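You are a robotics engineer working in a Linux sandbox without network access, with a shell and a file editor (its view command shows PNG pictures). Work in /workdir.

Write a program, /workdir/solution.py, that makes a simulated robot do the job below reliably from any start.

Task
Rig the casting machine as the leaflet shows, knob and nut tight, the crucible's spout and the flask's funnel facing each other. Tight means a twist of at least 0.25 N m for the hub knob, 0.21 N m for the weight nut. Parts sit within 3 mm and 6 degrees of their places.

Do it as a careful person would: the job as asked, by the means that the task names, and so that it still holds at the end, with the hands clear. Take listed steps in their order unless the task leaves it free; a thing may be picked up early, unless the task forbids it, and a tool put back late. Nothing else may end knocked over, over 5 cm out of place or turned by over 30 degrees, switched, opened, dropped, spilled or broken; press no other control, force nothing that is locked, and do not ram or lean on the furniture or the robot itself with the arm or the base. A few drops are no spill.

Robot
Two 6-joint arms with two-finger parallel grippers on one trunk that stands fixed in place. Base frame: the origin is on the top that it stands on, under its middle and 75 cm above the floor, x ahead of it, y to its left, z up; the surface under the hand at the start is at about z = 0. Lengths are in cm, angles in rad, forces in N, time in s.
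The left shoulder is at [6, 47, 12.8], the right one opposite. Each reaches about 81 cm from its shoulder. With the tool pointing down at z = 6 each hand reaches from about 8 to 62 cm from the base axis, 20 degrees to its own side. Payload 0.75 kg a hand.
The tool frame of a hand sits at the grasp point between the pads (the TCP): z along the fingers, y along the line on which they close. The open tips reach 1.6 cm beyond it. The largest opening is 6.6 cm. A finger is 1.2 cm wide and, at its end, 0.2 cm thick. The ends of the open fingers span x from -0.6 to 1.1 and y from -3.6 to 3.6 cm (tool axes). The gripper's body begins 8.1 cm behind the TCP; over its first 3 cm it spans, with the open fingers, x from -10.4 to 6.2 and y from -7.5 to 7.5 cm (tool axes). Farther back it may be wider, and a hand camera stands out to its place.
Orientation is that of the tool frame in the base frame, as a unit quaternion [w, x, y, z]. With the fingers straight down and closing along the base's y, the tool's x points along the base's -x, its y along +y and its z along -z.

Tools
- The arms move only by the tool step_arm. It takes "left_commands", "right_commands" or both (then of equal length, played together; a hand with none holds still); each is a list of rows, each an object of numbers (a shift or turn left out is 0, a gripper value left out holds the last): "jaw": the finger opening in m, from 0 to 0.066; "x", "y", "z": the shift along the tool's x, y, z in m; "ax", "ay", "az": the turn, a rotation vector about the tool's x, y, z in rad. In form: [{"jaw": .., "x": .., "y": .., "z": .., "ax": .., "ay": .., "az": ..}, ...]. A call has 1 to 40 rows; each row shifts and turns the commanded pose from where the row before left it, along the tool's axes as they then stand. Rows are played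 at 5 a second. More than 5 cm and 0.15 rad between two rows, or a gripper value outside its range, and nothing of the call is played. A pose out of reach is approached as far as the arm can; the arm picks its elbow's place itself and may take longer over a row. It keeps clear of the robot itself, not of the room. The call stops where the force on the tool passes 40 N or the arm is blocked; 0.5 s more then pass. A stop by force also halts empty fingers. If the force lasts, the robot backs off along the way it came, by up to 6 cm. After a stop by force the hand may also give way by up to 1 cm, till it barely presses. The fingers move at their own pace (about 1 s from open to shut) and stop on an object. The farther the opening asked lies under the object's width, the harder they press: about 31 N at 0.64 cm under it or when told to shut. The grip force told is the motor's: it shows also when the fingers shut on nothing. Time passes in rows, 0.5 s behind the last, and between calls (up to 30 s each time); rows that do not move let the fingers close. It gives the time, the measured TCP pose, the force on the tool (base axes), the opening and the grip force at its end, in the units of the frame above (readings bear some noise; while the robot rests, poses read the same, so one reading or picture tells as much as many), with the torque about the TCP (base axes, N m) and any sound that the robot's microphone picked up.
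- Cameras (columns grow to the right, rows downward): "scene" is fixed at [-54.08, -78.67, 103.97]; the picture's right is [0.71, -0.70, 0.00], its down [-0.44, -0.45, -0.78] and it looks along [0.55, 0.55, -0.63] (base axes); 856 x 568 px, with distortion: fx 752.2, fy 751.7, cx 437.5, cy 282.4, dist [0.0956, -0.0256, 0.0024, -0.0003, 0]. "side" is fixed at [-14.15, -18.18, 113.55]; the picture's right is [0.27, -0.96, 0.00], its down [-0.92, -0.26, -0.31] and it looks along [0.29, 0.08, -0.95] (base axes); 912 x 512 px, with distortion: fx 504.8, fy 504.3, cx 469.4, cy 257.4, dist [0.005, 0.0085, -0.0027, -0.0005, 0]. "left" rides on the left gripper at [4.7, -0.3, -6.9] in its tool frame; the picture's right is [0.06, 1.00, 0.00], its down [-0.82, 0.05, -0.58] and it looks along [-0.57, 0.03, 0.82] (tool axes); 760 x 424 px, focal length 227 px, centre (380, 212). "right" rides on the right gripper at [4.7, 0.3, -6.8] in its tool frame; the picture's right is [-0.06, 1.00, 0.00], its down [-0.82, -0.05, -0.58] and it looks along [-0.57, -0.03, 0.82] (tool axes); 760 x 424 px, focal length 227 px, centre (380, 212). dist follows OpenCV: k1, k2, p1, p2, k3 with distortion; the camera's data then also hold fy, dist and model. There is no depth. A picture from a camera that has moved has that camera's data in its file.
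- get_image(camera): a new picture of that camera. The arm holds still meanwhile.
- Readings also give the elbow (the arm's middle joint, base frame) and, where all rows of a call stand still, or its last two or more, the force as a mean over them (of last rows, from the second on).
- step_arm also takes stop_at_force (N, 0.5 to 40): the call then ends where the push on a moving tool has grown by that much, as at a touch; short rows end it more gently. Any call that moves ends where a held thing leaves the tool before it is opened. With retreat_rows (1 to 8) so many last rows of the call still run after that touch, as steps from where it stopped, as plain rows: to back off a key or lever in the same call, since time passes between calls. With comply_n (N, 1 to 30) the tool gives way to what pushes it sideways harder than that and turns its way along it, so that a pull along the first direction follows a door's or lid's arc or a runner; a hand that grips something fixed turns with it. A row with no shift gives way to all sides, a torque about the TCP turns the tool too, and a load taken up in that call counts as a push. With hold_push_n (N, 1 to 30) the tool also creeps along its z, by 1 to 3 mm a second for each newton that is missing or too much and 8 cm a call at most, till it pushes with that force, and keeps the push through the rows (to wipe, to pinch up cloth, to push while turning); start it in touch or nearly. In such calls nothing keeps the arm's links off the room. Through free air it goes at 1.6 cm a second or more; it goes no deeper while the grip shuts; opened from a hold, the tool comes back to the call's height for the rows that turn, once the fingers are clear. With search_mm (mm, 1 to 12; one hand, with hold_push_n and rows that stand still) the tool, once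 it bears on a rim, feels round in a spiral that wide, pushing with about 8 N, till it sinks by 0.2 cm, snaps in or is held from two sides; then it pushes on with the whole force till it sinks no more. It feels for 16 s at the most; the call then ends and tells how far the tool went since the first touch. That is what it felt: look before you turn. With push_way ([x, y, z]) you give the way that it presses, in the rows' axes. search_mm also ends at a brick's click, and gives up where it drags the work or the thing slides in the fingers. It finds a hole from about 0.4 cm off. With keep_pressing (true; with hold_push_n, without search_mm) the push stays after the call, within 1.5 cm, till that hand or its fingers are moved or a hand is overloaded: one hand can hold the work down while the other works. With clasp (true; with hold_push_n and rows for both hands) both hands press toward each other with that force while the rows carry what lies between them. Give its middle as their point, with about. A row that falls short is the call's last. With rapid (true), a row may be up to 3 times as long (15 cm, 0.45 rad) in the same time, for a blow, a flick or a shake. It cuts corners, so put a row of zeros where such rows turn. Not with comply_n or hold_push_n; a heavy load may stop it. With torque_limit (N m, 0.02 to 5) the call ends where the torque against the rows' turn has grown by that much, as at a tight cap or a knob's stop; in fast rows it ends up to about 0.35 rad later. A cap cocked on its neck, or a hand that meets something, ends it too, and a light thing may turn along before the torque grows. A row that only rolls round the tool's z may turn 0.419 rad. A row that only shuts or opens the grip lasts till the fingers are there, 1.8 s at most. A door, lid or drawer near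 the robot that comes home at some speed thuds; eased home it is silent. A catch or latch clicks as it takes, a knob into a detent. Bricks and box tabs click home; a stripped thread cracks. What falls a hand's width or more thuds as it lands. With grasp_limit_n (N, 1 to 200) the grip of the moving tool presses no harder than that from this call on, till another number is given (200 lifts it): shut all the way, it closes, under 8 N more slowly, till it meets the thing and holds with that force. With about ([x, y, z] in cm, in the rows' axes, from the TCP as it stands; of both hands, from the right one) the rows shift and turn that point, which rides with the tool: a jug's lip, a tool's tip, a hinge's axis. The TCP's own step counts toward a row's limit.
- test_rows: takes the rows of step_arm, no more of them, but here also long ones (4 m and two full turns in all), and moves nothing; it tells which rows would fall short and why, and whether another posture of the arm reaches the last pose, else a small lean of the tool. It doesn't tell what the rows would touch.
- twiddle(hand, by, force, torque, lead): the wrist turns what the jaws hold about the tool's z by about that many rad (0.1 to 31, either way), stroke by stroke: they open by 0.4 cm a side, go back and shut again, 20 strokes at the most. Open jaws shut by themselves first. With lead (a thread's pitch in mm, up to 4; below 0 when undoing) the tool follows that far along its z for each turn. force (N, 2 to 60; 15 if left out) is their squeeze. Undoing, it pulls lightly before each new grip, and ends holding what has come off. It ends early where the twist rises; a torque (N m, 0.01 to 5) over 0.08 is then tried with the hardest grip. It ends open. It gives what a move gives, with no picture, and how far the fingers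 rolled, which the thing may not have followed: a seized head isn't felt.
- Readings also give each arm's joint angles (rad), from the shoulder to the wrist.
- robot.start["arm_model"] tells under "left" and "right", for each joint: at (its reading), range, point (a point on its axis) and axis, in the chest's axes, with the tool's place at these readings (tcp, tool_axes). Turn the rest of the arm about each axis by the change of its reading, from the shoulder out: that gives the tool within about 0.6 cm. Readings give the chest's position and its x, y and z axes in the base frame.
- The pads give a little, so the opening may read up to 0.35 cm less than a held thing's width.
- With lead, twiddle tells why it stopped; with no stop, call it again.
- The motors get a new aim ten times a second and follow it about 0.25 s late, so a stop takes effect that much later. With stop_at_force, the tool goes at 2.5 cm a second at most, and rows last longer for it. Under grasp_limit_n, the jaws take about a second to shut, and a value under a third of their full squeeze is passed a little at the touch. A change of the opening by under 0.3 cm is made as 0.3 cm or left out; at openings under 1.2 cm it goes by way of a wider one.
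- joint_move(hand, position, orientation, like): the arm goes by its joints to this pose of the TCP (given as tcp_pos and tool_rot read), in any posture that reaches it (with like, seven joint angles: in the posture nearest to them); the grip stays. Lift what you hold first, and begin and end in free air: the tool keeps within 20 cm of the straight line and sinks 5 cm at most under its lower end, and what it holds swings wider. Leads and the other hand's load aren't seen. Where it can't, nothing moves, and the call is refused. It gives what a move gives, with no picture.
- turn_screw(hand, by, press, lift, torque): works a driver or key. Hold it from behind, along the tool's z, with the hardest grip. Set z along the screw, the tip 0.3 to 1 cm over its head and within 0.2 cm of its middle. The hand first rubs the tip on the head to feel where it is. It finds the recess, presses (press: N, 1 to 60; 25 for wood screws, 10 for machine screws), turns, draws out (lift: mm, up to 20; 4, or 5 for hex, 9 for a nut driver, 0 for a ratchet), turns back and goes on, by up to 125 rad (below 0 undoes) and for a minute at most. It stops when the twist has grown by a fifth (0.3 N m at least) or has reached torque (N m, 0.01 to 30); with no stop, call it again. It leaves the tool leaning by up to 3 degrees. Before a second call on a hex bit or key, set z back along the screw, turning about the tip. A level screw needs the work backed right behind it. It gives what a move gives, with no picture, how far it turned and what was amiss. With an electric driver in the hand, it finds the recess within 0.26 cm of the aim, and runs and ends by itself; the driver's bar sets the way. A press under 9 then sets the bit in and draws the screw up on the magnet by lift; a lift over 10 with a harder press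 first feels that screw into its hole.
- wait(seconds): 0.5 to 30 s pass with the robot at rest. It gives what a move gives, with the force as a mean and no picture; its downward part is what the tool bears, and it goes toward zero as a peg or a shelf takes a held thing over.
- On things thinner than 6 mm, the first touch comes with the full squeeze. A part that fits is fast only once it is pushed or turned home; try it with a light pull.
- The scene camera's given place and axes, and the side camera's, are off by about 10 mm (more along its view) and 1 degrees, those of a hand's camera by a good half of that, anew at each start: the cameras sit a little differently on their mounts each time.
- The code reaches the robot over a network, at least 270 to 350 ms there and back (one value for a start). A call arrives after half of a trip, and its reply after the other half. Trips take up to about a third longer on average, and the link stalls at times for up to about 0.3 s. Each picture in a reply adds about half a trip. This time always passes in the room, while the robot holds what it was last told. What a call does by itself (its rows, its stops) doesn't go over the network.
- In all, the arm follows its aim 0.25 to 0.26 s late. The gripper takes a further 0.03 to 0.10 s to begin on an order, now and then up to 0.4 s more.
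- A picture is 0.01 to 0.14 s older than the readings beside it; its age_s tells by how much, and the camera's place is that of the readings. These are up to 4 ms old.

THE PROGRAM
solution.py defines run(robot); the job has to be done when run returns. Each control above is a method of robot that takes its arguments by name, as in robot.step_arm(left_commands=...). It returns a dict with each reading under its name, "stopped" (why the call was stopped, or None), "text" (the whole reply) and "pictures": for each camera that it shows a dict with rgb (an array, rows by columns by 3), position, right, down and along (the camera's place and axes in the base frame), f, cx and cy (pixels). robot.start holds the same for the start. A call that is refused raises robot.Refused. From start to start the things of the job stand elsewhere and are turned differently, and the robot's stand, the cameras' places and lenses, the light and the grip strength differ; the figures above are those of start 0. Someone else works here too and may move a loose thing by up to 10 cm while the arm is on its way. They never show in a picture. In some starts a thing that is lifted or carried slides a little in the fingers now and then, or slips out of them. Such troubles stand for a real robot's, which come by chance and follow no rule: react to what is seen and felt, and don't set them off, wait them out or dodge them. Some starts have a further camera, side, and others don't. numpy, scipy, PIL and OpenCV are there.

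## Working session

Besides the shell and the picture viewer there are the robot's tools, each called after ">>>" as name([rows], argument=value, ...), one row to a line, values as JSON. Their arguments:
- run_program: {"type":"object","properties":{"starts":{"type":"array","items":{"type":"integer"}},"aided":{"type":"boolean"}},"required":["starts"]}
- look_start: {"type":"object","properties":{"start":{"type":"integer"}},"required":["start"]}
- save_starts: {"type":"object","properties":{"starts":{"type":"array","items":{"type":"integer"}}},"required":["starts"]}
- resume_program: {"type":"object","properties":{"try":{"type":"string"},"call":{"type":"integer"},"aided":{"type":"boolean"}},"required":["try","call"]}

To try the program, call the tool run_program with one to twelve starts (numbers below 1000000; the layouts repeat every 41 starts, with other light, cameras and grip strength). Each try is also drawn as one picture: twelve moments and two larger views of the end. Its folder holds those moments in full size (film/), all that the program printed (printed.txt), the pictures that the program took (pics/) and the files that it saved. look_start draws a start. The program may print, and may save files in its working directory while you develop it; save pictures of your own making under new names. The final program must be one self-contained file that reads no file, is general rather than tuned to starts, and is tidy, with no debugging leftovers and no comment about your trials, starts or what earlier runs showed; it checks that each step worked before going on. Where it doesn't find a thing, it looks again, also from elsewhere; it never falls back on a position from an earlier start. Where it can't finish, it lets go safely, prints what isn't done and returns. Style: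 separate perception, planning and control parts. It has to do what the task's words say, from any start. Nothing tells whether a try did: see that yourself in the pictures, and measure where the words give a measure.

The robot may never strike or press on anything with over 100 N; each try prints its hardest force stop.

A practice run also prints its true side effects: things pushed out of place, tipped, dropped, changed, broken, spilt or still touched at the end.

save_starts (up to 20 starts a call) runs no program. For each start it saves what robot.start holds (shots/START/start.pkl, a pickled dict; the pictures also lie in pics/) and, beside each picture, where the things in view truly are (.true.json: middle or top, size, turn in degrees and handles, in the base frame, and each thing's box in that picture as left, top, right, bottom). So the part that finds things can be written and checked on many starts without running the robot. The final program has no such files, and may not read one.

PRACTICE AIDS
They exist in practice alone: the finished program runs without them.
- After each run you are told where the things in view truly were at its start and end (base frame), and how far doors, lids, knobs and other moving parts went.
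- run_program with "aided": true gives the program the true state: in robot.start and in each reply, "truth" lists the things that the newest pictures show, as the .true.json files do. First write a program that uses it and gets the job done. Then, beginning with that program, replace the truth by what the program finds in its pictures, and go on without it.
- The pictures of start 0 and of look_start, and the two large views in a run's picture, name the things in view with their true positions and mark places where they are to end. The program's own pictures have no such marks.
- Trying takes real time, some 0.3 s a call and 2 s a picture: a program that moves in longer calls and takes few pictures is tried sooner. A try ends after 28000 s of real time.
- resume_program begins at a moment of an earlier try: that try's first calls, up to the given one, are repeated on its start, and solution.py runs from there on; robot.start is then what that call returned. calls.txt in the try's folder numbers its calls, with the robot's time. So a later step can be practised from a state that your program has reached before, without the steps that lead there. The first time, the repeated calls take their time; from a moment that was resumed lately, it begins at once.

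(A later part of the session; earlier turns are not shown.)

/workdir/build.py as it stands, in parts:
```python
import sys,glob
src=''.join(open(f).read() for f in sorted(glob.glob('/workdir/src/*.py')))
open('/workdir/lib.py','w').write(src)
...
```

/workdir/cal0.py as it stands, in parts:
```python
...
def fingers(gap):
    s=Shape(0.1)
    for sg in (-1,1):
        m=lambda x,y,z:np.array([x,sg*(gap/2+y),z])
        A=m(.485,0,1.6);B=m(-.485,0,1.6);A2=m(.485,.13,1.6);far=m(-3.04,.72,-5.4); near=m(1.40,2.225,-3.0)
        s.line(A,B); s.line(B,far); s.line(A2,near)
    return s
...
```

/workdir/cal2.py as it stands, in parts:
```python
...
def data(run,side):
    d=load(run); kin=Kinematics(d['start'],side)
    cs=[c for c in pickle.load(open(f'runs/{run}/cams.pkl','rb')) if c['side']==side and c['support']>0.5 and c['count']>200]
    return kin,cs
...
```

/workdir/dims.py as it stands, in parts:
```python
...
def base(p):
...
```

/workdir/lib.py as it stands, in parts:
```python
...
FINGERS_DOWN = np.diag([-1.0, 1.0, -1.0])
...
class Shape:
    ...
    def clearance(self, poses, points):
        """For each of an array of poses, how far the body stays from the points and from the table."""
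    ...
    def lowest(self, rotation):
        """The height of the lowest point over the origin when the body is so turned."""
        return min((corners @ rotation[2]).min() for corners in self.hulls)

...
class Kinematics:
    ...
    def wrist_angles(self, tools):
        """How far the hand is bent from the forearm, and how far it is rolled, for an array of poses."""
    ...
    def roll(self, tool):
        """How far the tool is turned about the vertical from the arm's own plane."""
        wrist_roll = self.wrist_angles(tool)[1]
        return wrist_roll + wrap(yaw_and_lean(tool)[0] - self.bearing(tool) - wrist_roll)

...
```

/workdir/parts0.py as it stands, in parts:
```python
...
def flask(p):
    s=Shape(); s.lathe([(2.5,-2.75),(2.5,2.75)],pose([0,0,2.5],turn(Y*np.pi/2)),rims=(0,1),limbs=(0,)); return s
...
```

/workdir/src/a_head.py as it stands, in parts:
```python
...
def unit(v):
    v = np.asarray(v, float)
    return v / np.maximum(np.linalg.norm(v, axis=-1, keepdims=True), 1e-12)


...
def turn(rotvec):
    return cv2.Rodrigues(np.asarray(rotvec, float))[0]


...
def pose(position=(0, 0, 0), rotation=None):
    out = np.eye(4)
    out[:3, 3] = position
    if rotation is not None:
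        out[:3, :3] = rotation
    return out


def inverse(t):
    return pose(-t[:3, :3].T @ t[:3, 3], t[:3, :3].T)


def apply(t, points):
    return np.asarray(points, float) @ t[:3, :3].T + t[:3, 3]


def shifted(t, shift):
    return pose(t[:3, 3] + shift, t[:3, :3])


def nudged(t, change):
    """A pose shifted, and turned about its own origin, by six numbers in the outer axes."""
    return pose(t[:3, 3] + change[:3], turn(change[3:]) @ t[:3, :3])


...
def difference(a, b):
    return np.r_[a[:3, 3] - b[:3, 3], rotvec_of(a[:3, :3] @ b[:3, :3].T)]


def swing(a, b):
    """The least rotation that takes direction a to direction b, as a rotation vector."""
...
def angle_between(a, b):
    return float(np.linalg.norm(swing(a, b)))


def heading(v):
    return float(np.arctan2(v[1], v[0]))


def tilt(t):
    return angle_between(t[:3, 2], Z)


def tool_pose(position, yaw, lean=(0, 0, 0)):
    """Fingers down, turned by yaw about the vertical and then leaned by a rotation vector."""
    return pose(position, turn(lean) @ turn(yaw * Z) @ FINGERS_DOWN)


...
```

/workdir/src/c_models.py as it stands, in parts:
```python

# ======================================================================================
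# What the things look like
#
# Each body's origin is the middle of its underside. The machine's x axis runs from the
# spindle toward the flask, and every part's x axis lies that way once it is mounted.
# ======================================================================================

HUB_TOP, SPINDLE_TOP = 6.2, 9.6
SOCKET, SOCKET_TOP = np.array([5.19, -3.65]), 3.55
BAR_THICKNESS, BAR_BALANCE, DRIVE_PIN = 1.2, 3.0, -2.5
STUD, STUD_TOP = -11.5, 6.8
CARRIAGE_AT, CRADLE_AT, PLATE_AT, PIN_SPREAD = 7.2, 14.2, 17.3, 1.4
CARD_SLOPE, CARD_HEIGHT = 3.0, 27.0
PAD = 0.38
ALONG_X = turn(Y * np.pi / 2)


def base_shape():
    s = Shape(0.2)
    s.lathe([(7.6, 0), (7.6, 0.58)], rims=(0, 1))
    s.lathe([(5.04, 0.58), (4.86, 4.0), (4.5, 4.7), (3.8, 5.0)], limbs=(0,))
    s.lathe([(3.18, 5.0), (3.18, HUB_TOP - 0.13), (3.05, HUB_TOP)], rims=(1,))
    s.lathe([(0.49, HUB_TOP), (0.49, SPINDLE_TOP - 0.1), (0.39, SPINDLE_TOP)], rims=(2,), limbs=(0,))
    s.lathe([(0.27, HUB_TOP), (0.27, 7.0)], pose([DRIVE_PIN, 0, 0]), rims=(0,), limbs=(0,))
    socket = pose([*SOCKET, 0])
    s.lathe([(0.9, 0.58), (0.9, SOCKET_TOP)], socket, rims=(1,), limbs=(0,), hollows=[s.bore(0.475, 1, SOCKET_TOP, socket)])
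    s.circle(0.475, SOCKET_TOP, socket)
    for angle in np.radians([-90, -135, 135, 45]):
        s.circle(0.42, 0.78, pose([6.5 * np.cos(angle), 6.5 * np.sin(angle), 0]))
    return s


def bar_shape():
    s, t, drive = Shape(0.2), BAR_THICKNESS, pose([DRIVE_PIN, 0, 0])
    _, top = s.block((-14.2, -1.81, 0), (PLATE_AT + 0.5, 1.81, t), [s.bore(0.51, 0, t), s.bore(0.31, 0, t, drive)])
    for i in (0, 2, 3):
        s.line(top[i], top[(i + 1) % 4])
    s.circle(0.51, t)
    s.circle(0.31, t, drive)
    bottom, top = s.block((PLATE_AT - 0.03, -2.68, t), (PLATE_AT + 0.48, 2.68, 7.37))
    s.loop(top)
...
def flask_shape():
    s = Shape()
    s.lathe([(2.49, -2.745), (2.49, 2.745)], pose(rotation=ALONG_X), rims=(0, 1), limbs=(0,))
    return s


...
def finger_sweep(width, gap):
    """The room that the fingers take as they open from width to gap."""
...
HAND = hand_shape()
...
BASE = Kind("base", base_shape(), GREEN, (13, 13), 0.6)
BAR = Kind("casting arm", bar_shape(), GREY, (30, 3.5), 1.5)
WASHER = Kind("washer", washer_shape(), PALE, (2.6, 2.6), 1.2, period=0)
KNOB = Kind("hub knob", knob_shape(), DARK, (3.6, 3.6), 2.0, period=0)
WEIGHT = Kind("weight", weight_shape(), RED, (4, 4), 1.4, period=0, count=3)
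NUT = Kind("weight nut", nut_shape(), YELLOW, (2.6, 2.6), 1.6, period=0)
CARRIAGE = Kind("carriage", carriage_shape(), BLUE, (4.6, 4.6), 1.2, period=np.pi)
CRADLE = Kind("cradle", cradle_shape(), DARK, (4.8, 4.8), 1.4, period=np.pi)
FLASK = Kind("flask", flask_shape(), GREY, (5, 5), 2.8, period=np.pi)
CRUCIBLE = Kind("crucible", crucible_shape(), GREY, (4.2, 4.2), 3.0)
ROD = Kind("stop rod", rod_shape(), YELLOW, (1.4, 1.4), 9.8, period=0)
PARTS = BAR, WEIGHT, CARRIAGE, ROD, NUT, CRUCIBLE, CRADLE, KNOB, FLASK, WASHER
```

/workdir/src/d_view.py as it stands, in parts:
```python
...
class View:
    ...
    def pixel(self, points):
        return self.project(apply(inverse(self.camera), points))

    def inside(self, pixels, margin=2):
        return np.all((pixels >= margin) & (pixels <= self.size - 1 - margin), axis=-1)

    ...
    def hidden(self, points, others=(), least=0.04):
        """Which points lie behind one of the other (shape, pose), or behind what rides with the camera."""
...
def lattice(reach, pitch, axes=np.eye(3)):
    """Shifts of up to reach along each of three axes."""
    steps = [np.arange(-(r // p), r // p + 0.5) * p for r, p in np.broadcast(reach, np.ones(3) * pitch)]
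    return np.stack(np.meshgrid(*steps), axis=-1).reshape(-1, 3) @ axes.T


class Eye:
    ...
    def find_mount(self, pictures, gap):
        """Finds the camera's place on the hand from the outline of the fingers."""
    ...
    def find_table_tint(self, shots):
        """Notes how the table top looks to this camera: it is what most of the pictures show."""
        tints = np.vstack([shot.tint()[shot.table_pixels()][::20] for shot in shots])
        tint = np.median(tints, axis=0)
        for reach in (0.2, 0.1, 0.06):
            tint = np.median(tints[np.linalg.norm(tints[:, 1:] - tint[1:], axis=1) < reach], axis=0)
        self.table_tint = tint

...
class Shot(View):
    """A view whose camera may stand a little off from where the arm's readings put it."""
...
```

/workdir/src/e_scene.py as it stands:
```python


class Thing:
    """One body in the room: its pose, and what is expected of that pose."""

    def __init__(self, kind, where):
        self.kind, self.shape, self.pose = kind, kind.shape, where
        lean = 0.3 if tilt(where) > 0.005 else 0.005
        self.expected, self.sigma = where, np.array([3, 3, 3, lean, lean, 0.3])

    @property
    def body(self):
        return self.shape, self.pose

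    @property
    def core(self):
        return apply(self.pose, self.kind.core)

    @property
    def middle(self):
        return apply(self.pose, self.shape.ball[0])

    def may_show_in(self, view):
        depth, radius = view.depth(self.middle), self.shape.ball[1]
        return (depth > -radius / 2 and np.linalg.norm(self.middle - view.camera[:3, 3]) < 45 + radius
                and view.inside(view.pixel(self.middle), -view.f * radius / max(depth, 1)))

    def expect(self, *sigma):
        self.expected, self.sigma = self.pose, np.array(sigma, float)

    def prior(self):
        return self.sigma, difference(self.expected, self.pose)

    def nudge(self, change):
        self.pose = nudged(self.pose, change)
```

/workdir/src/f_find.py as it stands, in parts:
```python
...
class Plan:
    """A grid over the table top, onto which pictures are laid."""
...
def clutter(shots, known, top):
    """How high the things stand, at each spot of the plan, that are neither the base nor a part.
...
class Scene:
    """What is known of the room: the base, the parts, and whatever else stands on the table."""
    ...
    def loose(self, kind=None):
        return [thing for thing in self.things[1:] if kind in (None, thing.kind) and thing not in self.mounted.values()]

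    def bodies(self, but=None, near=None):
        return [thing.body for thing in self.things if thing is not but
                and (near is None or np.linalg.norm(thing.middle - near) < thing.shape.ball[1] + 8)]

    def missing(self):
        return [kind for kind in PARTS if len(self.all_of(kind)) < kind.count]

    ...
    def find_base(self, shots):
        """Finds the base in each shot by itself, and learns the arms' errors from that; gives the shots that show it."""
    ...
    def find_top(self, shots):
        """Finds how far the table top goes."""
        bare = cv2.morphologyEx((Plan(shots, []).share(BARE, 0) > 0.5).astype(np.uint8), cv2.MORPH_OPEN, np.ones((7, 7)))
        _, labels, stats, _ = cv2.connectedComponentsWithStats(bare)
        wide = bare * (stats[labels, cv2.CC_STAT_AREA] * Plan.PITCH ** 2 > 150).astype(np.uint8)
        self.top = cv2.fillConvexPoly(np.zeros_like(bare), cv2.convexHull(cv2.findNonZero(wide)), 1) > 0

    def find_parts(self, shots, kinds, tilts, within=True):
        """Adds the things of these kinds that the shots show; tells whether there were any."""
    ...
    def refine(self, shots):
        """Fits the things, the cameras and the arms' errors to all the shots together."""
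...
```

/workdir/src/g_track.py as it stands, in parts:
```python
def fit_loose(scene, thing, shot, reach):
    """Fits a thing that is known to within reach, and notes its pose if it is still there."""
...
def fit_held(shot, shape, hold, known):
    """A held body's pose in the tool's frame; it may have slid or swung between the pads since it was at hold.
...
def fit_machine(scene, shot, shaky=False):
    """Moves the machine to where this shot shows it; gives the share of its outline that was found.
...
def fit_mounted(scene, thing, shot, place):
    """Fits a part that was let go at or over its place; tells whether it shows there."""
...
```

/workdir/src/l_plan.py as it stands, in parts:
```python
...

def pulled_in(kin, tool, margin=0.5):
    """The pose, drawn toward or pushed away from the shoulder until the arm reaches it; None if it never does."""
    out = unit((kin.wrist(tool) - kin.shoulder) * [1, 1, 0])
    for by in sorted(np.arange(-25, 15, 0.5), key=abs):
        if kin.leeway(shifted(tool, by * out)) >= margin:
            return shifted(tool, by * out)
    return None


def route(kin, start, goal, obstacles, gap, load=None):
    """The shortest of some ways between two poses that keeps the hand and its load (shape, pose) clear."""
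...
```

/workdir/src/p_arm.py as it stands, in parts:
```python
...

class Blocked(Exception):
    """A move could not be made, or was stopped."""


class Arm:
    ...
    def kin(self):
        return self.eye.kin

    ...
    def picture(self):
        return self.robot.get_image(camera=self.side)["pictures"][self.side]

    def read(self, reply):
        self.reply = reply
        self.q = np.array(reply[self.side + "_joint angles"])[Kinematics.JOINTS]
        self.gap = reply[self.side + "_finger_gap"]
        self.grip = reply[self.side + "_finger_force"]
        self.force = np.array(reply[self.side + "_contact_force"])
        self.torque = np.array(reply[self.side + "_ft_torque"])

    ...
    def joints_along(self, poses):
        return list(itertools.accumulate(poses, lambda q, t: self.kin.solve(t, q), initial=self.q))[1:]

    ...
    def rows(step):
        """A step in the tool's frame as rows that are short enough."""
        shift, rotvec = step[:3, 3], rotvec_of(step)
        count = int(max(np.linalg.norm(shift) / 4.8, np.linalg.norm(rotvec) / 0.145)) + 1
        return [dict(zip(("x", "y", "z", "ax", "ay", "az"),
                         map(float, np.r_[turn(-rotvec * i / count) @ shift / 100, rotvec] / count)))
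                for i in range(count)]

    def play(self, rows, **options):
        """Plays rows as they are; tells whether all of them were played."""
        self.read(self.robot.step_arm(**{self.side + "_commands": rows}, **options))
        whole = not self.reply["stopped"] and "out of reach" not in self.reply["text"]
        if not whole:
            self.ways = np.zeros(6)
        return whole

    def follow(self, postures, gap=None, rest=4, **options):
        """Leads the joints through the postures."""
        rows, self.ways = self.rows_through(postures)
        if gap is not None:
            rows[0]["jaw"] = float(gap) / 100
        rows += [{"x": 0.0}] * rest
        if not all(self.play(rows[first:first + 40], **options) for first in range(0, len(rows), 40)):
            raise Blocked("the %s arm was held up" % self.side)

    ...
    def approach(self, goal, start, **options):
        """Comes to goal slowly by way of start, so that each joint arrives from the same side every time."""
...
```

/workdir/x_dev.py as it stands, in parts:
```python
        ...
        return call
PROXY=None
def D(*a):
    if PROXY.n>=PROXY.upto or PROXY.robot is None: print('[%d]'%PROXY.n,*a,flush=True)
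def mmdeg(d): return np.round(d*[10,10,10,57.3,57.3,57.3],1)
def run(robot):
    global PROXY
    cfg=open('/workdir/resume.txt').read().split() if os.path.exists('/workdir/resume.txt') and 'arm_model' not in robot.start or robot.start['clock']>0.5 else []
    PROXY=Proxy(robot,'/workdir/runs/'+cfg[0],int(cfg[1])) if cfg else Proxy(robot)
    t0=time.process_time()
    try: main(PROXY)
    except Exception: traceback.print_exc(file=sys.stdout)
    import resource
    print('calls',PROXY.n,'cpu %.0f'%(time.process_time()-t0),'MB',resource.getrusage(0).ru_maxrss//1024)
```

```bash
cd /workdir; cat >> src/g_track.py <<'E'


def find_funnel(scene, flask, shot):
    """Turns the flask's pose so that its funnel is at -x, if the shot shows either end; the other end is plain."""
    way = np.sign((shot.camera[:3, 3] - flask.core) @ flask.pose[:3, 0])
    spots = lattice((0, 1.9, 1.9), 0.15)
    spots = spots[np.linalg.norm(spots, axis=1) < 1.9]
    points = apply(flask.pose, spots + way * FLASK_END * X)
    shown = shot.inside(shot.pixel(points)) & ~shot.hidden(points, scene.bodies(but=flask))
    if shown.mean() < 0.7 or way * unit(shot.camera[:3, 3] - points.mean(axis=0)) @ flask.pose[:3, 0] < 0.35:
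        return False
    light, ramp = np.log(shot.light(shot.pixel(points[shown])[None])[0].mean(axis=1) + 0.005), spots[shown] + X
    roughness = np.std(light - ramp @ np.linalg.lstsq(ramp, light, rcond=None)[0])
    D("  funnel", way, "%.3f" % roughness, shown.mean())
    if 0.1 < roughness < 0.15:
        return False
    if (roughness > 0.15) == (way > 0):
        flask.pose = flask.pose @ pose(rotation=turn(np.pi * Z))
    return True
E
python3 - <<'E'
def sub(f,a,b,n=1):
    s=open('/workdir/src/'+f).read(); assert a in s,(f,a); open('/workdir/src/'+f,'w').write(s.replace(a,b) if n==0 else s.replace(a,b,n))
sub('c_models.py','PAD = 0.38\n','FLASK_END, PAD = 2.745, 0.38\n')
sub('c_models.py','[(2.49, -2.745), (2.49, 2.745)]','[(2.49, -FLASK_END), (2.49, FLASK_END)]')
sub('e_scene.py','''        self.expected, self.sigma = where,''','''        self.ends_known = kind is not FLASK
        self.expected, self.sigma = where,''')
s=open('/workdir/src/l_plan.py').read()
a=s.index('def pulled_in'); tail=s[a:]
head='''

# ======================================================================================
# Planning
# ======================================================================================

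TURNS = np.arange(24) * np.pi / 12
PITCHES = np.radians([-45, -30, -15, 0, 15, 30, 45])
UNFIT = 1e3


class Grip:
    """The ways to hold a kind of part: a table of tool poses in its frame, by pitch and by turn.

    The pads meet the part at the point at, with the tips staying at the height floor or over it.
    It can be held at the given turns (in steps of TURNS, and opposite to them). From standoff
    farther back the tips are clear of it.
    """

    def __init__(self, kind, at, floor, width, turns=range(12), standoff=2.5, squeeze=200, pad=PAD):
        self.kind, self.at, self.width, self.standoff, self.squeeze = kind, np.array(at, float), width, standoff, squeeze
        self.opening = min(width + 1.2, 6.6)
        self.barred = np.array([0 if i % 12 in turns else UNFIT for i in range(len(TURNS))])
        self.poses = np.array([[self.grasp(pitch, angle, floor, pad) for angle in TURNS] for pitch in PITCHES])

    def grasp(self, pitch, angle, floor, pad):
        inset = np.clip((self.at[2] - floor - 0.53 * abs(np.sin(pitch))) / np.cos(pitch), 0.2, 1.6)
        rise = max(0.0, floor + 0.53 * abs(np.sin(pitch)) + inset * np.cos(pitch) - self.at[2])
        contact = pose(self.at + rise * Z, turn(angle * Z) @ FINGERS_DOWN @ turn(pitch * Y))
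        return contact @ pose([-(PAD if pitch else pad), 0, inset - 1.6])


GRIPS = {grip.kind: grip for grip in (
    Grip(BAR, (BAR_BALANCE, 0, 0.7), 0.2, 3.6, turns=[0]),
    Grip(WASHER, (0, 0, 0.5), 0.2, 3.0),
    Grip(KNOB, (0, 0, 1.5), 0.35, 4.0, standoff=3.0, pad=0.1),
    Grip(WEIGHT, (0, 0, 0.8), 0.3, 4.6),
    Grip(NUT, (0, 0, 1.1), 0.25, 3.0, pad=0.15),
    Grip(CARRIAGE, (0, 0, 0.6), 0.2, 4.8, turns=[0, 6], standoff=2.8),
    Grip(CRADLE, (0, 0, 1.6), 0.6, 5.2, turns=[0], standoff=3.2),
    Grip(FLASK, (0, 0, 0), -0.6, 5.0, turns=[0], standoff=4.2),
    Grip(CRUCIBLE, (0, 0, 3.65), 2.5, 4.85, turns=[0, 1, 2, 10, 11], squeeze=15),
    Grip(ROD, (0, 0, 9.2), 8.3, 1.4, standoff=2.8))}


class Step:
    """One step of the leaflet: a part goes down to a place on its carrier, and meets it entry above that.

    aim is how well it has to be lined up, twist the torque that makes it tight, and shove the way
    that it is pushed last.
    """

    def __init__(self, kind, carrier, place, entry, aim, twist=0.0, shove=0.0):
        self.kind, self.carrier, self.place, self.entry = kind, carrier, np.array(place, float), entry
        self.aim, self.twist, self.shove = aim, twist, shove
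        self.period = 2 * np.pi if kind is FLASK else kind.period

    def target(self, carrier, angle=0.0):
        return carrier @ pose(self.place, turn(angle * Z))


def on_spindle(kind, z, aim, twist=0.0):
    return Step(kind, BASE, (0, 0, z), SPINDLE_TOP - z, aim, twist)


def on_stud(kind, z, aim, twist=0.0):
    return Step(kind, BAR, (STUD, 0, z), STUD_TOP - z, aim, twist)


STEPS = [on_spindle(BAR, HUB_TOP, 0.06),
         on_spindle(WASHER, HUB_TOP + BAR_THICKNESS, 0.08),
         on_spindle(KNOB, HUB_TOP + BAR_THICKNESS + 0.8, 0.08, twist=0.25),
         *(on_stud(WEIGHT, BAR_THICKNESS + 1.4 * i, 0.08) for i in range(WEIGHT.count)),
         on_stud(NUT, BAR_THICKNESS + 1.4 * WEIGHT.count, 0.06, twist=0.21),
         Step(CARRIAGE, BAR, (CARRIAGE_AT, 0, BAR_THICKNESS), 0.8, 0.06),
         Step(CRADLE, BAR, (CRADLE_AT, 0, BAR_THICKNESS), 0.8, 0.06),
         Step(FLASK, BAR, (PLATE_AT - 0.03 - FLASK_END, 0, BAR_THICKNESS + 3.62), 0.5, 0.12, shove=0.55),
         Step(CRUCIBLE, BAR, (CARRIAGE_AT, 0, BAR_THICKNESS + 0.9), 0.9, 0.1),
         Step(ROD, BASE, (*SOCKET, 1.0), SOCKET_TOP - 1.0, 0.06)]


def shortfall(gap, wanted):
    return np.maximum(wanted - gap, 0)


def backed(tools, by):
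    """Tool poses drawn back along their own axes."""
    return tools @ pose(-by * Z)


def lifted(tools, by):
    return pose(by * Z) @ tools


def grasp_costs(kins, grip, where, obstacles, rise):
    """How awkward it is for each arm to hold a part at where, by pitch and turn, to let go and to lift it by rise."""
    tools = where @ grip.poses
    stages = tools, backed(tools, grip.standoff), lifted(tools, rise)
    leeway = np.array([np.min([kin.leeway(stage) for stage in stages], axis=0) for kin in kins])
    costs = np.where((leeway > 0.1) & (tools[..., 2, 2] < -0.55), shortfall(leeway, 2.0), UNFIT)
    chosen = costs.min(axis=0) < UNFIT
    if chosen.any():
        tips, body = (np.min([shape.clearance(stage[chosen], obstacles) for stage in stages], axis=0)
                      for shape in (finger_sweep(grip.width, grip.opening), HAND))
        costs[:, chosen] += 2 * shortfall(tips, 0.5) + 40 * shortfall(tips, 0.08) + 2 * shortfall(body, 1.6) + 15 * shortfall(body, 0.5)
    return costs + 2 * np.arccos(np.clip(-tools[..., 2, 2], -1, 1)) ** 2


def by_turn(costs):
    """A table of grasp costs as it would be with the part turned by each of TURNS."""
    return np.array([np.roll(costs, -k, axis=2) for k in range(len(TURNS))])


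def mount_costs(kins, step, target, obstacles):
    """grasp_costs at a step's place, each way of holding taking the best of the turns at which the part fits there.

    Also gives that turn.
    """
    grip = GRIPS[step.kind]
    costs = grasp_costs(kins, grip, target, obstacles, step.entry + 2.0) + grip.barred
    costs += np.where(PITCHES == 0, 0, UNFIT if step.twist else 1 + 4 * PITCHES ** 2)[:, None]
    if step.twist:
        costs += np.array([0.3 * shortfall(kin.wrist_angles(target @ grip.poses)[1], 0) for kin in kins])
    stride = max(1, round(step.period / TURNS[1]))
    options = by_turn(costs)[::stride]
    return options.min(axis=0), TURNS[::stride][options.argmin(axis=0)]


def least(costs):
    return tuple(map(int, np.unravel_index(np.argmin(costs), costs.shape)))


class Move:
    """One carry: an arm takes a thing in one way (pitch, turn), and mounts it at an angle or sets it down at a spot."""

    def __init__(self, cost, thing, choice, angle=None, spot=None):
        self.cost, self.thing, self.choice, self.angle, self.spot = cost, thing, choice, angle, spot
        self.arm, self.way = choice[0], choice[1:]


class Planner:
    """Chooses which arm carries which part where."""

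    RELAY = 4.0

    def __init__(self, scene):
        self.scene = scene
        self.setbacks = {kind: np.zeros((len(scene.eyes), len(PITCHES), len(TURNS))) for kind in PARTS}

    @property
    def kins(self):
        return [eye.kin for eye in self.scene.eyes]

    def target(self, step, angle=0.0):
        bar = self.scene.mounted.get(STEPS[0])
        carrier = self.scene.base.pose if step.carrier is BASE else bar.pose if bar else self.target(STEPS[0])
        return step.target(carrier, angle)

    def future(self, until=None):
        """The bodies that will have been mounted before a step, or at the end."""
        steps = STEPS[:STEPS.index(until)] if until else STEPS
        return [(step.kind.shape, self.target(step)) for step in steps if step not in self.scene.mounted]

    def pick_costs(self, thing, obstacles):
        grip = GRIPS[thing.kind]
        return grasp_costs(self.kins, grip, thing.pose, obstacles, 3.0) + grip.barred + self.setbacks[thing.kind]

    def choose(self, step):
        """The next carry on the way to a step."""
        moves = []
        for thing in self.scene.loose(step.kind):
            obstacles = self.scene.obstacles(but=thing)
            picks = self.pick_costs(thing, obstacles)
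            mounts, angles = mount_costs(self.kins, step, self.target(step), obstacles)
            choice = least(picks + mounts)
            moves.append(Move((picks + mounts)[choice], thing, choice, angle=angles[choice]))
            if moves[-1].cost > picks.min() + mounts.min() + self.RELAY:
                moves.append(self.relay(thing, picks, mounts))
        return min(moves, key=lambda move: move.cost)

    def spots(self, thing, obstacles, arms):
        """Free spots on the table for a thing, within reach of the given arms; the handiest first."""
        top = cv2.erode(self.scene.top.astype(np.uint8), np.ones((25, 25))) > 0
        spots = np.c_[Plan.SPOTS[top & (np.indices(top.shape) % 5 == 0).all(axis=0)], ][:, [0, 1, 1]] * [1, 1, 0]
        room = cKDTree(obstacles.data[:, :2]).query(spots[:, :2])[0] - thing.kind.patch[1] / 2
        tools = np.array([[tool_pose(spot + 5 * Z, heading(spot - kin.shoulder)) for spot in spots] for kin in self.kins])
        leeway = np.min([self.kins[arm].leeway(tools[arm]) for arm in arms], axis=0)
        costs = (shortfall(room, 7) + 10 * shortfall(room, 2.5) + 2 * shortfall(leeway, 4) + 0.3 * shortfall(spots[:, 0], 18)
                 + 0.02 * np.linalg.norm(spots - thing.core, axis=1))
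        for _ in range(6):
            yield spots[np.argmin(costs)]
            costs[np.linalg.norm(spots - spots[np.argmin(costs)], axis=1) < 5] = np.inf

    def relay(self, thing, picks, onward):
        """The best carry to a free spot, given the costs of the picks here and of what follows a pick there."""
        grip, obstacles, moves = GRIPS[thing.kind], self.scene.obstacles(thing, self.future()), []
        level = pose(-grip.at * [1, 1, 0] - thing.shape.lowest(np.eye(3)) * Z)
        for spot in self.spots(thing, obstacles, {least(picks)[0], least(onward)[0]}):
            places = np.array([pose(spot, turn(angle * Z)) @ level for angle in TURNS])
            there = by_turn(grasp_costs(self.kins, grip, places[0], obstacles, 3.0))
            room = thing.shape.clearance(lifted(places, 1.5), obstacles)
            first, second = picks + there, (there + onward).min(axis=(1, 2, 3)) + 20 * shortfall(room, 1.4)
            k = np.argmin(first.min(axis=(1, 2, 3)) + second)
            moves.append(Move(first[k].min() + second[k] + self.RELAY, thing, least(first[k]), spot=places[k]))
        return min(moves, key=lambda move: move.cost)


def viewpoints(kin, point, obstacles, toward=None):
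    """Tool poses from which the hand camera sees a point from nearby, the best first.

    With toward they see it at a slant, from that way or from the opposite one.
    """
    ahead = (7, 10) if toward is not None else (-1, 4)
    tools = np.array([tool_pose(point + turn(yaw * Z) @ [-by, side, up], yaw) for yaw in TURNS for by in ahead
                      for side in (-8, 0, 8) for up in (7, 11, 16)])
    tools = tools[kin.leeway(tools) > 0.5]
    if len(tools):
        room = np.min([shape.clearance(tools, obstacles) for shape in (HAND, finger_sweep(0.0, 7.0))], axis=0)
        sights = apply_each(tools, [4.7, 0, -6.8]) - point
        seen = np.einsum("ni,nij->nj", -unit(sights), tools[:, :3, :3])
        behind = (np.arctan2(-seen[:, 0], seen[:, 2]) > 0.4) & (abs(seen[:, 1]) > 0.1)
        costs = 0.1 * np.linalg.norm(sights, axis=1) + (0 if toward is None else 8 * shortfall(abs(unit(sights) @ toward), 0.65))
        return [tools[i] for i in np.argsort(costs) if room[i] > 2.5 and not behind[i]]
    return []


'''
open('/workdir/src/l_plan.py','w').write(head+tail)
sub('l_plan.py','''np.c_[Plan.SPOTS[top & (np.indices(top.shape) % 5 == 0).all(axis=0)], ][:, [0, 1, 1]] * [1, 1, 0]''','''np.pad(Plan.SPOTS[::5, ::5][top[::5, ::5]], ((0, 0), (0, 1)))''')
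sub('l_plan.py','apply_each(tools, [4.7, 0, -6.8]) - point','(tools @ eye.mount)[:, :3, 3] - point')
sub('l_plan.py','def viewpoints(kin, point','def viewpoints(eye, point')
sub('l_plan.py','tools = tools[kin.leeway(tools) > 0.5]','tools = tools[eye.kin.leeway(tools) > 0.5]')
sub('p_arm.py','''class Blocked(Exception):
    """A move could not be made, or was stopped."""
''','''class Trouble(Exception):
    """Something did not go as planned."""
''')
sub('p_arm.py','raise Blocked("the %s arm was held up" % self.side)','raise Trouble("the %s arm was held up: %s" % (self.side, self.reply["stopped"] or "out of reach"))')
sub('p_arm.py','''np.array(reply[self.side + "_contact_force"])
        self.torque = np.array(reply[self.side + "_ft_torque"])''','''np.array(reply.get(self.side + "_mean force", reply[self.side + "_contact_force"]))''')
open('/workdir/src/q_hand.py','w').write('''

class Hand(Arm):
    """What one arm does with the parts; load is the thing that it holds, and hold that thing's pose in the tool's frame."""

    STILL, SWEEP = [{"x": 0.0}] * 2, 2.7

    def __init__(self, robot, side):
        super().__init__(robot, side)
        self.scene, self.load, self.hold, self.hold_known = None, None, None, False
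        self.sign, self.parked = (1 if side == "left" else -1), False

    def look(self):
        """Takes a shot, and finds in it how the load lies in the fingers."""
        shot = Shot(self.picture(), self.eye, self.q, round(self.gap, 1))
        if self.load:
            self.check_grip()
            fit = fit_held(shot, self.load.shape, self.hold, self.hold_known)
            if fit.support < 0.35:
                raise Trouble("the %s does not show in the fingers" % self.load.kind.name)
            self.hold, self.hold_known, self.load.pose = fit.pose, True, shot.tool @ fit.pose
            shot.blockers.append((self.load.shape, inverse(self.eye.mount) @ self.hold))
        return shot

    def check_grip(self):
        if not -0.9 < self.gap - GRIPS[self.load.kind].width < 0.35:
            raise Trouble("the fingers do not hold the %s squarely" % self.load.kind.name)

    def grip(self, squeeze=200):
        self.play([{"jaw": 0.0}] + self.STILL, grasp_limit_n=squeeze)

    def open(self, gap, then=()):
        self.play([{"jaw": min(gap, self.OPEN) / 100}, *then] + self.STILL)

    def travel(self, goal, gap=None):
        """Goes to a pose by a way that keeps clear of everything known."""
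        if goal is None:
            raise Trouble("the %s arm does not reach that far" % self.side)
        load = (self.load.shape, self.hold) if self.load else None
        poses, risk = route(self.kin, self.tool, goal, self.scene.obstacles(self.load), max(self.gap, gap or 0), load)
        D("travel", len(poses), "risk %.2f" % risk, goal[:3, 3])
        if risk > 2.0:
            raise Trouble("the %s arm has no free way" % self.side)
        self.parked = False
        self.follow(self.joints_along(poses), gap)

    def park(self):
        if not self.parked:
            self.travel(tool_pose([28, 45 * self.sign, 30], 0), self.OPEN)
            self.parked = True

    def withdraw(self, by):
        """Draws the tool back along its axis, as far as the arm's reach allows."""
        for distance in np.arange(by, 0, -0.5):
            if self.kin.leeway(backed(self.tool, distance)) > min(0.1, self.kin.leeway(self.tool)):
                return self.move(backed(self.tool, distance), step=1.2)

    def pick(self, thing, way):
        """Looks at a thing twice on the way down to it, takes it and lifts it; tells whether it was there."""
        grip = GRIPS[thing.kind]

        def grasp(back=0.0):
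            return backed(thing.pose @ grip.poses[way], back)

        self.travel(pulled_in(self.kin, grasp(grip.standoff + 5)), grip.opening)
        if not fit_loose(self.scene, thing, self.look(), 0.8):
            return False
        self.approach(grasp(grip.standoff), grasp(grip.standoff + 1))
        if not fit_loose(self.scene, thing, self.look(), 0.3):
            return False
        self.approach(grasp(), grasp(grip.standoff))
        D("at grasp", mmdeg(difference(self.tool, grasp())), state(self))
        self.load, self.hold, self.hold_known = thing, inverse(self.tool) @ thing.pose @ np.eye(4), False
        self.hold[1, 3] -= apply(self.hold, grip.at)[1]
        self.grip(grip.squeeze)
        D("closed", state(self))
        self.check_grip()
        self.move(lifted(self.tool, 3.0), step=0.8)
        self.look()
        return True

    def carry(self, where):
        """The tool's pose that has the load at where."""
        return where @ inverse(self.hold)

    def press(self, way, farthest, force=4.5):
        """Goes a way in short stages until it meets a force; gives how far the aim has got ahead of the tool."""
        free, start, gone = self.force @ way, self.tool[:3, 3], 0.0
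        while gone < farthest - 0.01:
            stage = min(0.45, farthest - gone)
            self.move(shifted(self.tool, stage * way), step=0.2, rest=3)
            gone += stage
            ahead = gone - (self.tool[:3, 3] - start) @ way
            D("  press %.2f ahead %.2f" % (gone, ahead), state(self))
            if ahead > 0.8 or ahead > 0.15 and free - self.force @ way > force:
                return ahead
        return 0.0

    def ease(self, way, ahead):
        """Takes back what the aim has got ahead, so that the tool only just touches."""
        if ahead:
            self.play(self.rows(pose(-ahead * way @ self.tool[:3, :3])) + self.STILL)

    def let_go(self):
        grip, self.load.pose, self.load = GRIPS[self.load.kind], self.tool @ self.hold, None
        self.open(grip.opening)
        self.withdraw(grip.standoff + 1.5)

    def set_down(self, where):
        """Stands the load on the table."""
        self.travel(self.carry(lifted(where, 2.0)))
        self.look()
        self.approach(self.carry(lifted(where, 0.8)), self.carry(lifted(where, 1.6)))
        self.ease(-Z, self.press(-Z, self.tool[2, 3] - self.carry(where)[2, 3] + 0.7, force=3.0))
        self.let_go()

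    def sight(self, shaky=False):
        """Takes a shot and finds the machine in it."""
        shot = self.look()
        if not fit_machine(self.scene, shot, shaky):
            raise Trouble("the machine does not show")
        return shot

    def line_up(self, step, target):
        """Brings the load over its place by eye; target() gives that place as it was last seen."""
        marks = np.outer([-1, 1], X) * (2.5 if step.period else 0)

        def hover(height):
            return lifted(target() @ pose(-step.shove * X), step.entry + height)

        self.approach(self.carry(hover(1.3)), self.carry(hover(2.0)))
        self.sight()
        for attempt in range(6):
            self.approach(self.carry(hover(0.55)), self.carry(hover(1.3)))
            self.sight()
            miss = np.linalg.norm((apply(self.load.pose, marks) - apply(hover(0), marks))[:, :2], axis=1).max()
            D("hover %.1f" % (10 * miss), mmdeg(difference(self.load.pose, hover(0))), state(self))
            if miss < step.aim * (1 + attempt / 4) and angle_between(self.load.pose[:3, 2], target()[:3, 2]) < 0.03:
                return

    def lower(self, step, target):
        """Lowers the load onto its place, and tells whether it got there; a threaded one goes as far as its thread."""
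        def height():
            return self.load.pose[2, 3] - target()[2, 3]

        ahead = 0.0
        if step.entry > 1.5 and not step.twist:
            ahead = self.press(-Z, height() - step.entry + 0.6)
            self.sight()
            D("entered", mmdeg(difference(self.load.pose, target())))
            if height() > step.entry - 0.2 or angle_between(self.load.pose[:3, 2], target()[:3, 2]) > 0.05:
                self.ease(-Z, ahead)
                return False
        goal = step.entry - 0.3 if step.twist else 0.25
        for attempt in range(3):
            if attempt:
                self.wriggle()
            ahead += self.press(-Z, height() + 0.8, force=4.5 if attempt == 0 else 2.0)
            self.sight()
            D("lowered", mmdeg(difference(self.load.pose, target())), state(self))
            if height() < goal:
                break
        self.ease(-Z, ahead if not step.twist or height() > goal else 0)
        return height() < goal

    def wriggle(self):
        """Moves the tool round a small circle, so that a load that bears on an edge slips off it."""
        angles = np.arange(1, 13) * np.pi / 6
        self.follow(self.joints_along([shifted(self.tool, 0.12 * np.array([np.cos(a), np.sin(a), 0])) for a in angles] + [self.tool]))

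    def mount(self, step, target):
        """Brings the load to its place and lets go of it there."""
        self.travel(pulled_in(self.kin, self.carry(lifted(target() @ pose(-3 * step.shove * X), step.entry + 3.0)), 0.2))
        self.sight()
        for _ in range(4):
            self.line_up(step, target)
            if self.lower(step, target):
                break
            self.move(self.carry(lifted(self.load.pose, target()[2, 3] + step.entry + 1.5 - self.load.pose[2, 3])), step=0.6)
            self.sight()
        else:
            raise Trouble("the %s does not go onto its place" % step.kind.name)
        if step.shove:
            way = target()[:3, 0]
            self.ease(way, self.press(way, step.shove + 0.7, force=5.0))
        if step.twist:
            self.screw(step, target)
        self.let_go()

    def regrip(self, step, target, pad, squeeze):
        """Takes a threaded part anew by eye, with its axis at the tool's x = pad."""
        self.hold_known, load, self.load = False, self.load, None
        shot = self.sight(shaky=True)
        fit_mounted(self.scene, load, shot, shifted(target(), (load.pose[2, 3] - target()[2, 3]) * Z))
        height = load.pose[2, 3] - target()[2, 3]
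        tips = max(0.3, height + 0.2) - (0.55 if step.kind is KNOB else 0)
        axis = target()[:3, 2]
        goal = nudged(self.tool, np.r_[0, 0, 0, swing(self.tool[:3, 2], -axis)])
        goal = pose(target()[:3, 3] + tips * axis, goal[:3, :3]) @ pose([-pad, 0, -1.6])
        self.approach(goal, backed(goal, 0.7))
        D("regrip height %.2f" % height, mmdeg(difference(self.tool, goal)))
        self.load, self.hold = load, inverse(self.tool) @ load.pose
        self.grip(squeeze)
        self.check_grip()
        return height

    def rolls(self, to, pace):
        """Rows that roll the wrist to an angle."""
        count = int(abs(self.q[5] - to) / pace) + 1
        return [{"az": float(self.q[5] - to) / count}] * count

    def screw(self, step, target):
        """Runs a threaded part down its thread stroke by stroke, and tightens it."""
        opening = GRIPS[step.kind].opening
        self.grip(10)
        for stroke in range(20):
            free = self.play(self.rolls(-self.SWEEP, 0.4), torque_limit=0.12)
            D("stroke", stroke, free, state(self), self.reply["stopped"])
            self.load.pose = self.tool @ self.hold
            self.open(opening, self.rolls(self.SWEEP, 0.4) + self.STILL)
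            if free and stroke % 3:
                self.grip(10)
            elif self.regrip(step, target, 0.0, 10) < 0.25 and not free:
                break
        else:
            raise Trouble("the %s does not run down its thread" % step.kind.name)
        for margin in (0.11, 0.11, 0.08, 0.05, 0.03, 0.03):
            self.open(opening, self.rolls(np.clip(self.q[5] + 0.7, -1, 2.0), 0.4) + self.STILL)
            self.regrip(step, target, PAD, 200)
            self.play(self.rolls(self.q[5] - 0.6, 0.03), torque_limit=step.twist + margin)
            D("tighten", margin, state(self), self.reply["stopped"])
            if "torque" in (self.reply["stopped"] or ""):
                return
        raise Trouble("the %s does not get tight" % step.kind.name)
''')
sub('p_arm.py','''        self.grip = reply[self.side + "_finger_force"]
''','')
open('/workdir/src/r_job.py','w').write('''

# ======================================================================================
# The job
# ======================================================================================

SURVEY = [(33, 22, 24, 0, 0), (35, 26, 23, 0, 0.45), (30, 10, 23, -90, 0.1), (30, 30, 24, -80, -0.1),
          (25, 12, 24, -170, 0.0), (17, 20, 23, -175, 0.3), (31, 30, 24, 90, 0.0), (32, 46, 24, 85, 0.25)]
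ANY_TILT = [0, 0.35, 0.7, 1.1, 1.57]


class Job:
    """Surveys the table, and then works through the leaflet's steps."""

    def __init__(self, robot):
        self.hands = [Hand(robot, side) for side in ("left", "right")]
        self.scene = Scene([hand.eye for hand in self.hands])
        self.planner = Planner(self.scene)
        for hand in self.hands:
            hand.scene = self.scene

    def take(self, arm):
        """Gives one hand the room."""
        self.hands[1 - arm].park()
        return self.hands[arm]

    def survey(self):
        scene, shots = self.scene, []
        for arm in (0, 1):
            hand, pictures = self.take(arm), []
            for x, y, z, yaw, nod in SURVEY:
                hand.travel(tool_pose([x, hand.sign * y, z], hand.sign * np.radians(yaw)) @ pose(rotation=turn(-nod * Y)), hand.OPEN)
                pictures.append((hand.picture(), hand.q))
            hand.eye.find_mount([picture for picture, _ in pictures], hand.gap)
            shots += [Shot(picture, hand.eye, q, hand.OPEN) for picture, q in pictures]
            hand.eye.find_table_tint(shots[-len(SURVEY):])
        if not scene.find_base(shots):
            raise Trouble("the machine's base does not show")
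        scene.find_top(shots)
        for attempt in range(3):
            if not scene.find_parts(shots, scene.missing(), ANY_TILT if attempt else ANY_TILT[:2]) and attempt:
                break
            scene.refine(shots)
        scene.heights = clutter(shots, scene.things, scene.top)
        D("missing", [kind.name for kind in scene.missing()])

    def views_of(self, point, count, toward=None):
        """Takes shots of a point from different sides."""
        obstacles, taken = self.scene.obstacles(), []
        options = [viewpoints(hand.eye, point, obstacles, toward) for hand in self.hands]
        arm = max((0, 1), key=lambda i: min(len(options[i]), 60) + 5 * (not self.hands[i].parked))
        hand = self.take(arm)
        for tool in options[arm]:
            camera = (tool @ hand.eye.mount)[:3, 3]
            if len(taken) < count and all(np.linalg.norm(camera - other) > 7 for other in taken):
                taken.append(camera)
                hand.travel(tool, hand.OPEN)
                yield hand.look()

    def search(self, kind, around):
        """Looks for a thing that is no longer where it was."""
        shots = list(self.views_of(around * [1, 1, 0] + 6 * Z, 4))
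        self.scene.find_parts(shots, [kind], ANY_TILT, np.linalg.norm(Plan.SPOTS - around[:2], axis=2) < 25)
        D("search", kind.name, [thing.pose[:3, 3] for thing in self.scene.loose(kind)])

    def tell_ends(self, flask):
        for shot in self.views_of(flask.core, 4, flask.pose[:3, 0]):
            if not fit_loose(self.scene, flask, shot, 0.8):
                return self.lose(flask)
            if find_funnel(self.scene, flask, shot):
                flask.ends_known = True
                return

    def lose(self, thing):
        D("lost", thing.kind.name)
        self.scene.things.remove(thing)
        self.search(thing.kind, thing.core)

    def advance(self, step):
        """Makes one carry toward a step."""
        scene = self.scene
        for thing in scene.loose(step.kind):
            if not thing.ends_known:
                return self.tell_ends(thing)
        move = self.planner.choose(step)
        D("=====", step.kind.name, "cost %.1f" % move.cost, move.choice, move.angle, None if move.spot is None else move.spot[:3, 3], move.thing.pose[:3, 3], "tilt %.2f" % tilt(move.thing.pose))
        if move.cost > 60:
            raise Trouble("the %s cannot be reached" % step.kind.name)
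        hand, thing = self.take(move.arm), move.thing
        if not hand.pick(thing, move.way):
            return self.lose(thing)
        if move.spot is not None:
            return hand.set_down(move.spot)

        def target():
            return self.planner.target(step, move.angle)

        hand.mount(step, target)
        shown = fit_mounted(scene, thing, hand.sight(shaky=len(scene.mounted) < 3), target())
        off = difference(thing.pose, target())
        D("placed", step.kind.name, mmdeg(off), TRUTH(thing))
        if shown and np.linalg.norm(off[:3]) < 0.3 and np.linalg.norm(off[3:6 if step.period else 5]) < 0.09:
            scene.mounted[step] = thing

    def work(self):
        self.survey()
        for step in STEPS:
            for _ in range(5):
                if step not in self.scene.mounted:
                    self.advance(step)
            if step not in self.scene.mounted:
                raise Trouble("not done")
        for hand in self.hands:
            hand.park()


def main(robot):
    Job(robot).work()
''')
s=open('/workdir/x_dev.py').read()
s=s.replace("print('[%d]'%PROXY.n,*a,flush=True)","print('[%d]'%PROXY.n,*a,flush=True,file=LOGF)").replace("PROXY=None\n","PROXY=None; LOGF=sys.stdout\n")
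s=s.replace("    global PROXY\n","    global PROXY,LOGF\n    LOGF=open('log.txt','w')\n").replace("traceback.print_exc(file=sys.stdout)","traceback.print_exc(file=LOGF); print(traceback.format_exc()[-200:])")
s+='''
def state(A): return 'gap %.2f/%.0f F %s Tz %.2f j5 %.2f'%(A.gap,A.reply[A.side+'_finger_force'],np.round(A.force,1),A.reply[A.side+'_ft_torque'][2],A.q[5])
def TRUTH(thing):
    c=[t for t in PROXY.truth if thing.kind.name.split()[-1] == t['name'].split()[-1].replace('counter','')]
    if not c: return ''
    t=min(c,key=lambda t:np.linalg.norm(thing.middle-t['centre'])); return 'truth',t['centre'],t['yaw'],t['tilt']
'''
open('/workdir/x_dev.py','w').write(s)
E
python3 build.py x_dev.py; ./py -c "import solution"
```

```text
(no output)
```

>>> run_program(starts=[10,11], aided=true)

```text
start 10: the program ran to its end; ended at 399 s after 156 calls; force stops 1, the hardest at 41 N; side effects: caster knob is still touched; picture: runs/020_start10/film.png
truly, at the start (base frame, cm): casting arm middle [27.2, 20.9, 3.7], turned 180.0 degrees; thick washer middle [52.8, 42.0, 0.4], turned -8.0 degrees; counterweight middle [29.0, -4.0, 0.7], turned -134.0 degrees; counterweight middle [52.9, 33.8, 0.7], turned -142.0 degrees; counterweight middle [14.5, 32.6, 0.7], turned -41.0 degrees; stop rod middle [45.5, 37.0, 6.0], turned -90.0 degrees; flask cradle middle [27.1, -33.5, 1.4], turned -174.0 degrees; plaster flask middle [27.0, 7.4, 2.5], turned 59.0 degrees; crucible carriage middle [42.3, -29.6, 0.9], turned -160.0 degrees; crucible middle [46.2, -17.9, 1.9], turned 3.0 degrees; hub knob middle [21.7, 27.2, 1.2], turned -93.0 degrees; weight nut middle [32.5, 45.3, 0.8], turned 143.0 degrees; flask chock middle [34.5, -18.0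, 1.2], turned -90.0 degrees; arm rest middle [22.9, 6.5, 0.6], turned -90.0 degrees; weight board middle [35.5, 33.5, 1.5], turned -90.0 degrees; casting machine leaflet middle [62.0, 4.2, 13.3], turned -89.0 degrees
truly, at the end (base frame, cm): casting arm middle [37.5, 4.7, 9.9], turned -90.0 degrees; thick washer middle [37.5, 6.5, 7.8], turned 77.0 degrees; counterweight middle [29.0, -4.0, 0.7], turned -134.0 degrees; counterweight middle [52.9, 33.8, 0.7], turned -142.0 degrees; counterweight middle [14.5, 32.6, 0.7], turned -41.0 degrees; stop rod middle [45.5, 37.0, 6.0], turned -90.0 degrees; flask cradle middle [27.1, -33.5, 1.4], turned -174.0 degrees; plaster flask middle [27.0, 7.4, 2.5], turned 59.0 degrees; crucible carriage middle [42.3, -29.6, 0.9], turned -160.0 degrees; crucible middle [46.2, -17.9, 1.9], turned 3.0 degrees; hub knob middle [37.5, 6.5, 9.3], turned -157.0 degrees; weight nut middle [32.5, 45.3, 0.8], turned 143.0 degrees; arm rest middle [22.9, 6.5, 0.6], turned -90.0 degrees; flask chock middle [34.5, -18.0, 1.2], turned -90.0 degrees; casting machine leaflet middle [62.0, 4.2, 13.3], turned -89.0 degrees; stepped stick middle [37.0, -46.5, 8.0], turned -90.0 degrees
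ath>.Trouble: the left arm was held up: stopped in row 3 (left hand): the force on the tool passed its limit at 41 N (the readings are from after the stop); the commanded pose is now the measured one

calls 156 cpu 22 MB 254

start 11: the program ran to its end; ended at 251 s after 118 calls; force stops 0; side effects: none; picture: runs/020_start11/film.png
truly, at the start (base frame, cm): casting arm middle [43.2, -20.0, 4.1], turned -85.0 degrees; thick washer middle [14.4, 7.6, 0.4], turned 70.0 degrees; counterweight middle [32.9, 16.5, 0.7], turned 18.0 degrees; counterweight middle [45.4, 10.7, 0.7], turned 113.0 degrees; counterweight middle [46.2, 19.3, 0.7], turned 136.0 degrees; stop rod middle [52.6, 36.0, 6.0], turned -86.0 degrees; flask cradle middle [26.0, -41.8, 1.4], turned 146.0 degrees; plaster flask middle [27.7, 1.5, 2.5], turned -75.0 degrees; crucible carriage middle [11.8, -15.0, 0.9], turned -150.0 degrees; crucible middle [32.8, -12.9, 1.9], turned -121.0 degrees; hub knob middle [14.9, 15.9, 1.1], turned -80.0 degrees; weight nut middle [37.8, 39.2, 1.0], turned 24.0 degrees; arm rest middle [23.0, 1.5, 0.6], turned -90.0 degrees; stepped stick middle [37.0, -51.5, 8.0], turned -90.0 degrees; flask chock middle [34.5, -23.0, 1.2], turned -90.0 degrees; end knob middle [29.5, -51.5, 2.0], turned -90.0 degrees
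truly, at the end (base frame, cm): casting arm middle [37.4, -0.5, 10.0], turned -91.0 degrees; thick washer middle [14.4, 7.6, 0.4], turned 70.0 degrees; counterweight middle [32.9, 16.5, 0.7], turned 18.0 degrees; counterweight middle [45.4, 10.7, 0.7], turned 113.0 degrees; counterweight middle [46.2, 19.3, 0.7], turned 136.0 degrees; stop rod middle [52.6, 36.0, 6.0], turned -86.0 degrees; flask cradle middle [26.0, -41.8, 1.4], turned 146.0 degrees; plaster flask middle [27.7, 1.5, 2.5], turned -75.0 degrees; crucible carriage middle [11.8, -15.0, 0.9], turned -150.0 degrees; crucible middle [32.8, -12.9, 1.9], turned -121.0 degrees; hub knob middle [14.9, 15.9, 1.1], turned -80.0 degrees; weight nut middle [37.8, 39.2, 1.0], turned 24.0 degrees; arm rest middle [23.0, 1.5, 0.6], turned -90.0 degrees; stepped stick middle [37.0, -51.5, 8.0], turned -90.0 degrees; end knob middle [29.5, -51.5, 2.0], turned -90.0 degrees; stick board middle [33.5, -51.5, 1.0], turned -90.0 degrees
e "solution.py", line 1636, in follow
    raise Trouble("the %s arm was held up: %s" % (self.side, self.reply["stopped"] or "out of reach"))
<run_path>.Trouble: the left arm was held up: out of reach

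calls 118 cpu 19 MB 254
```

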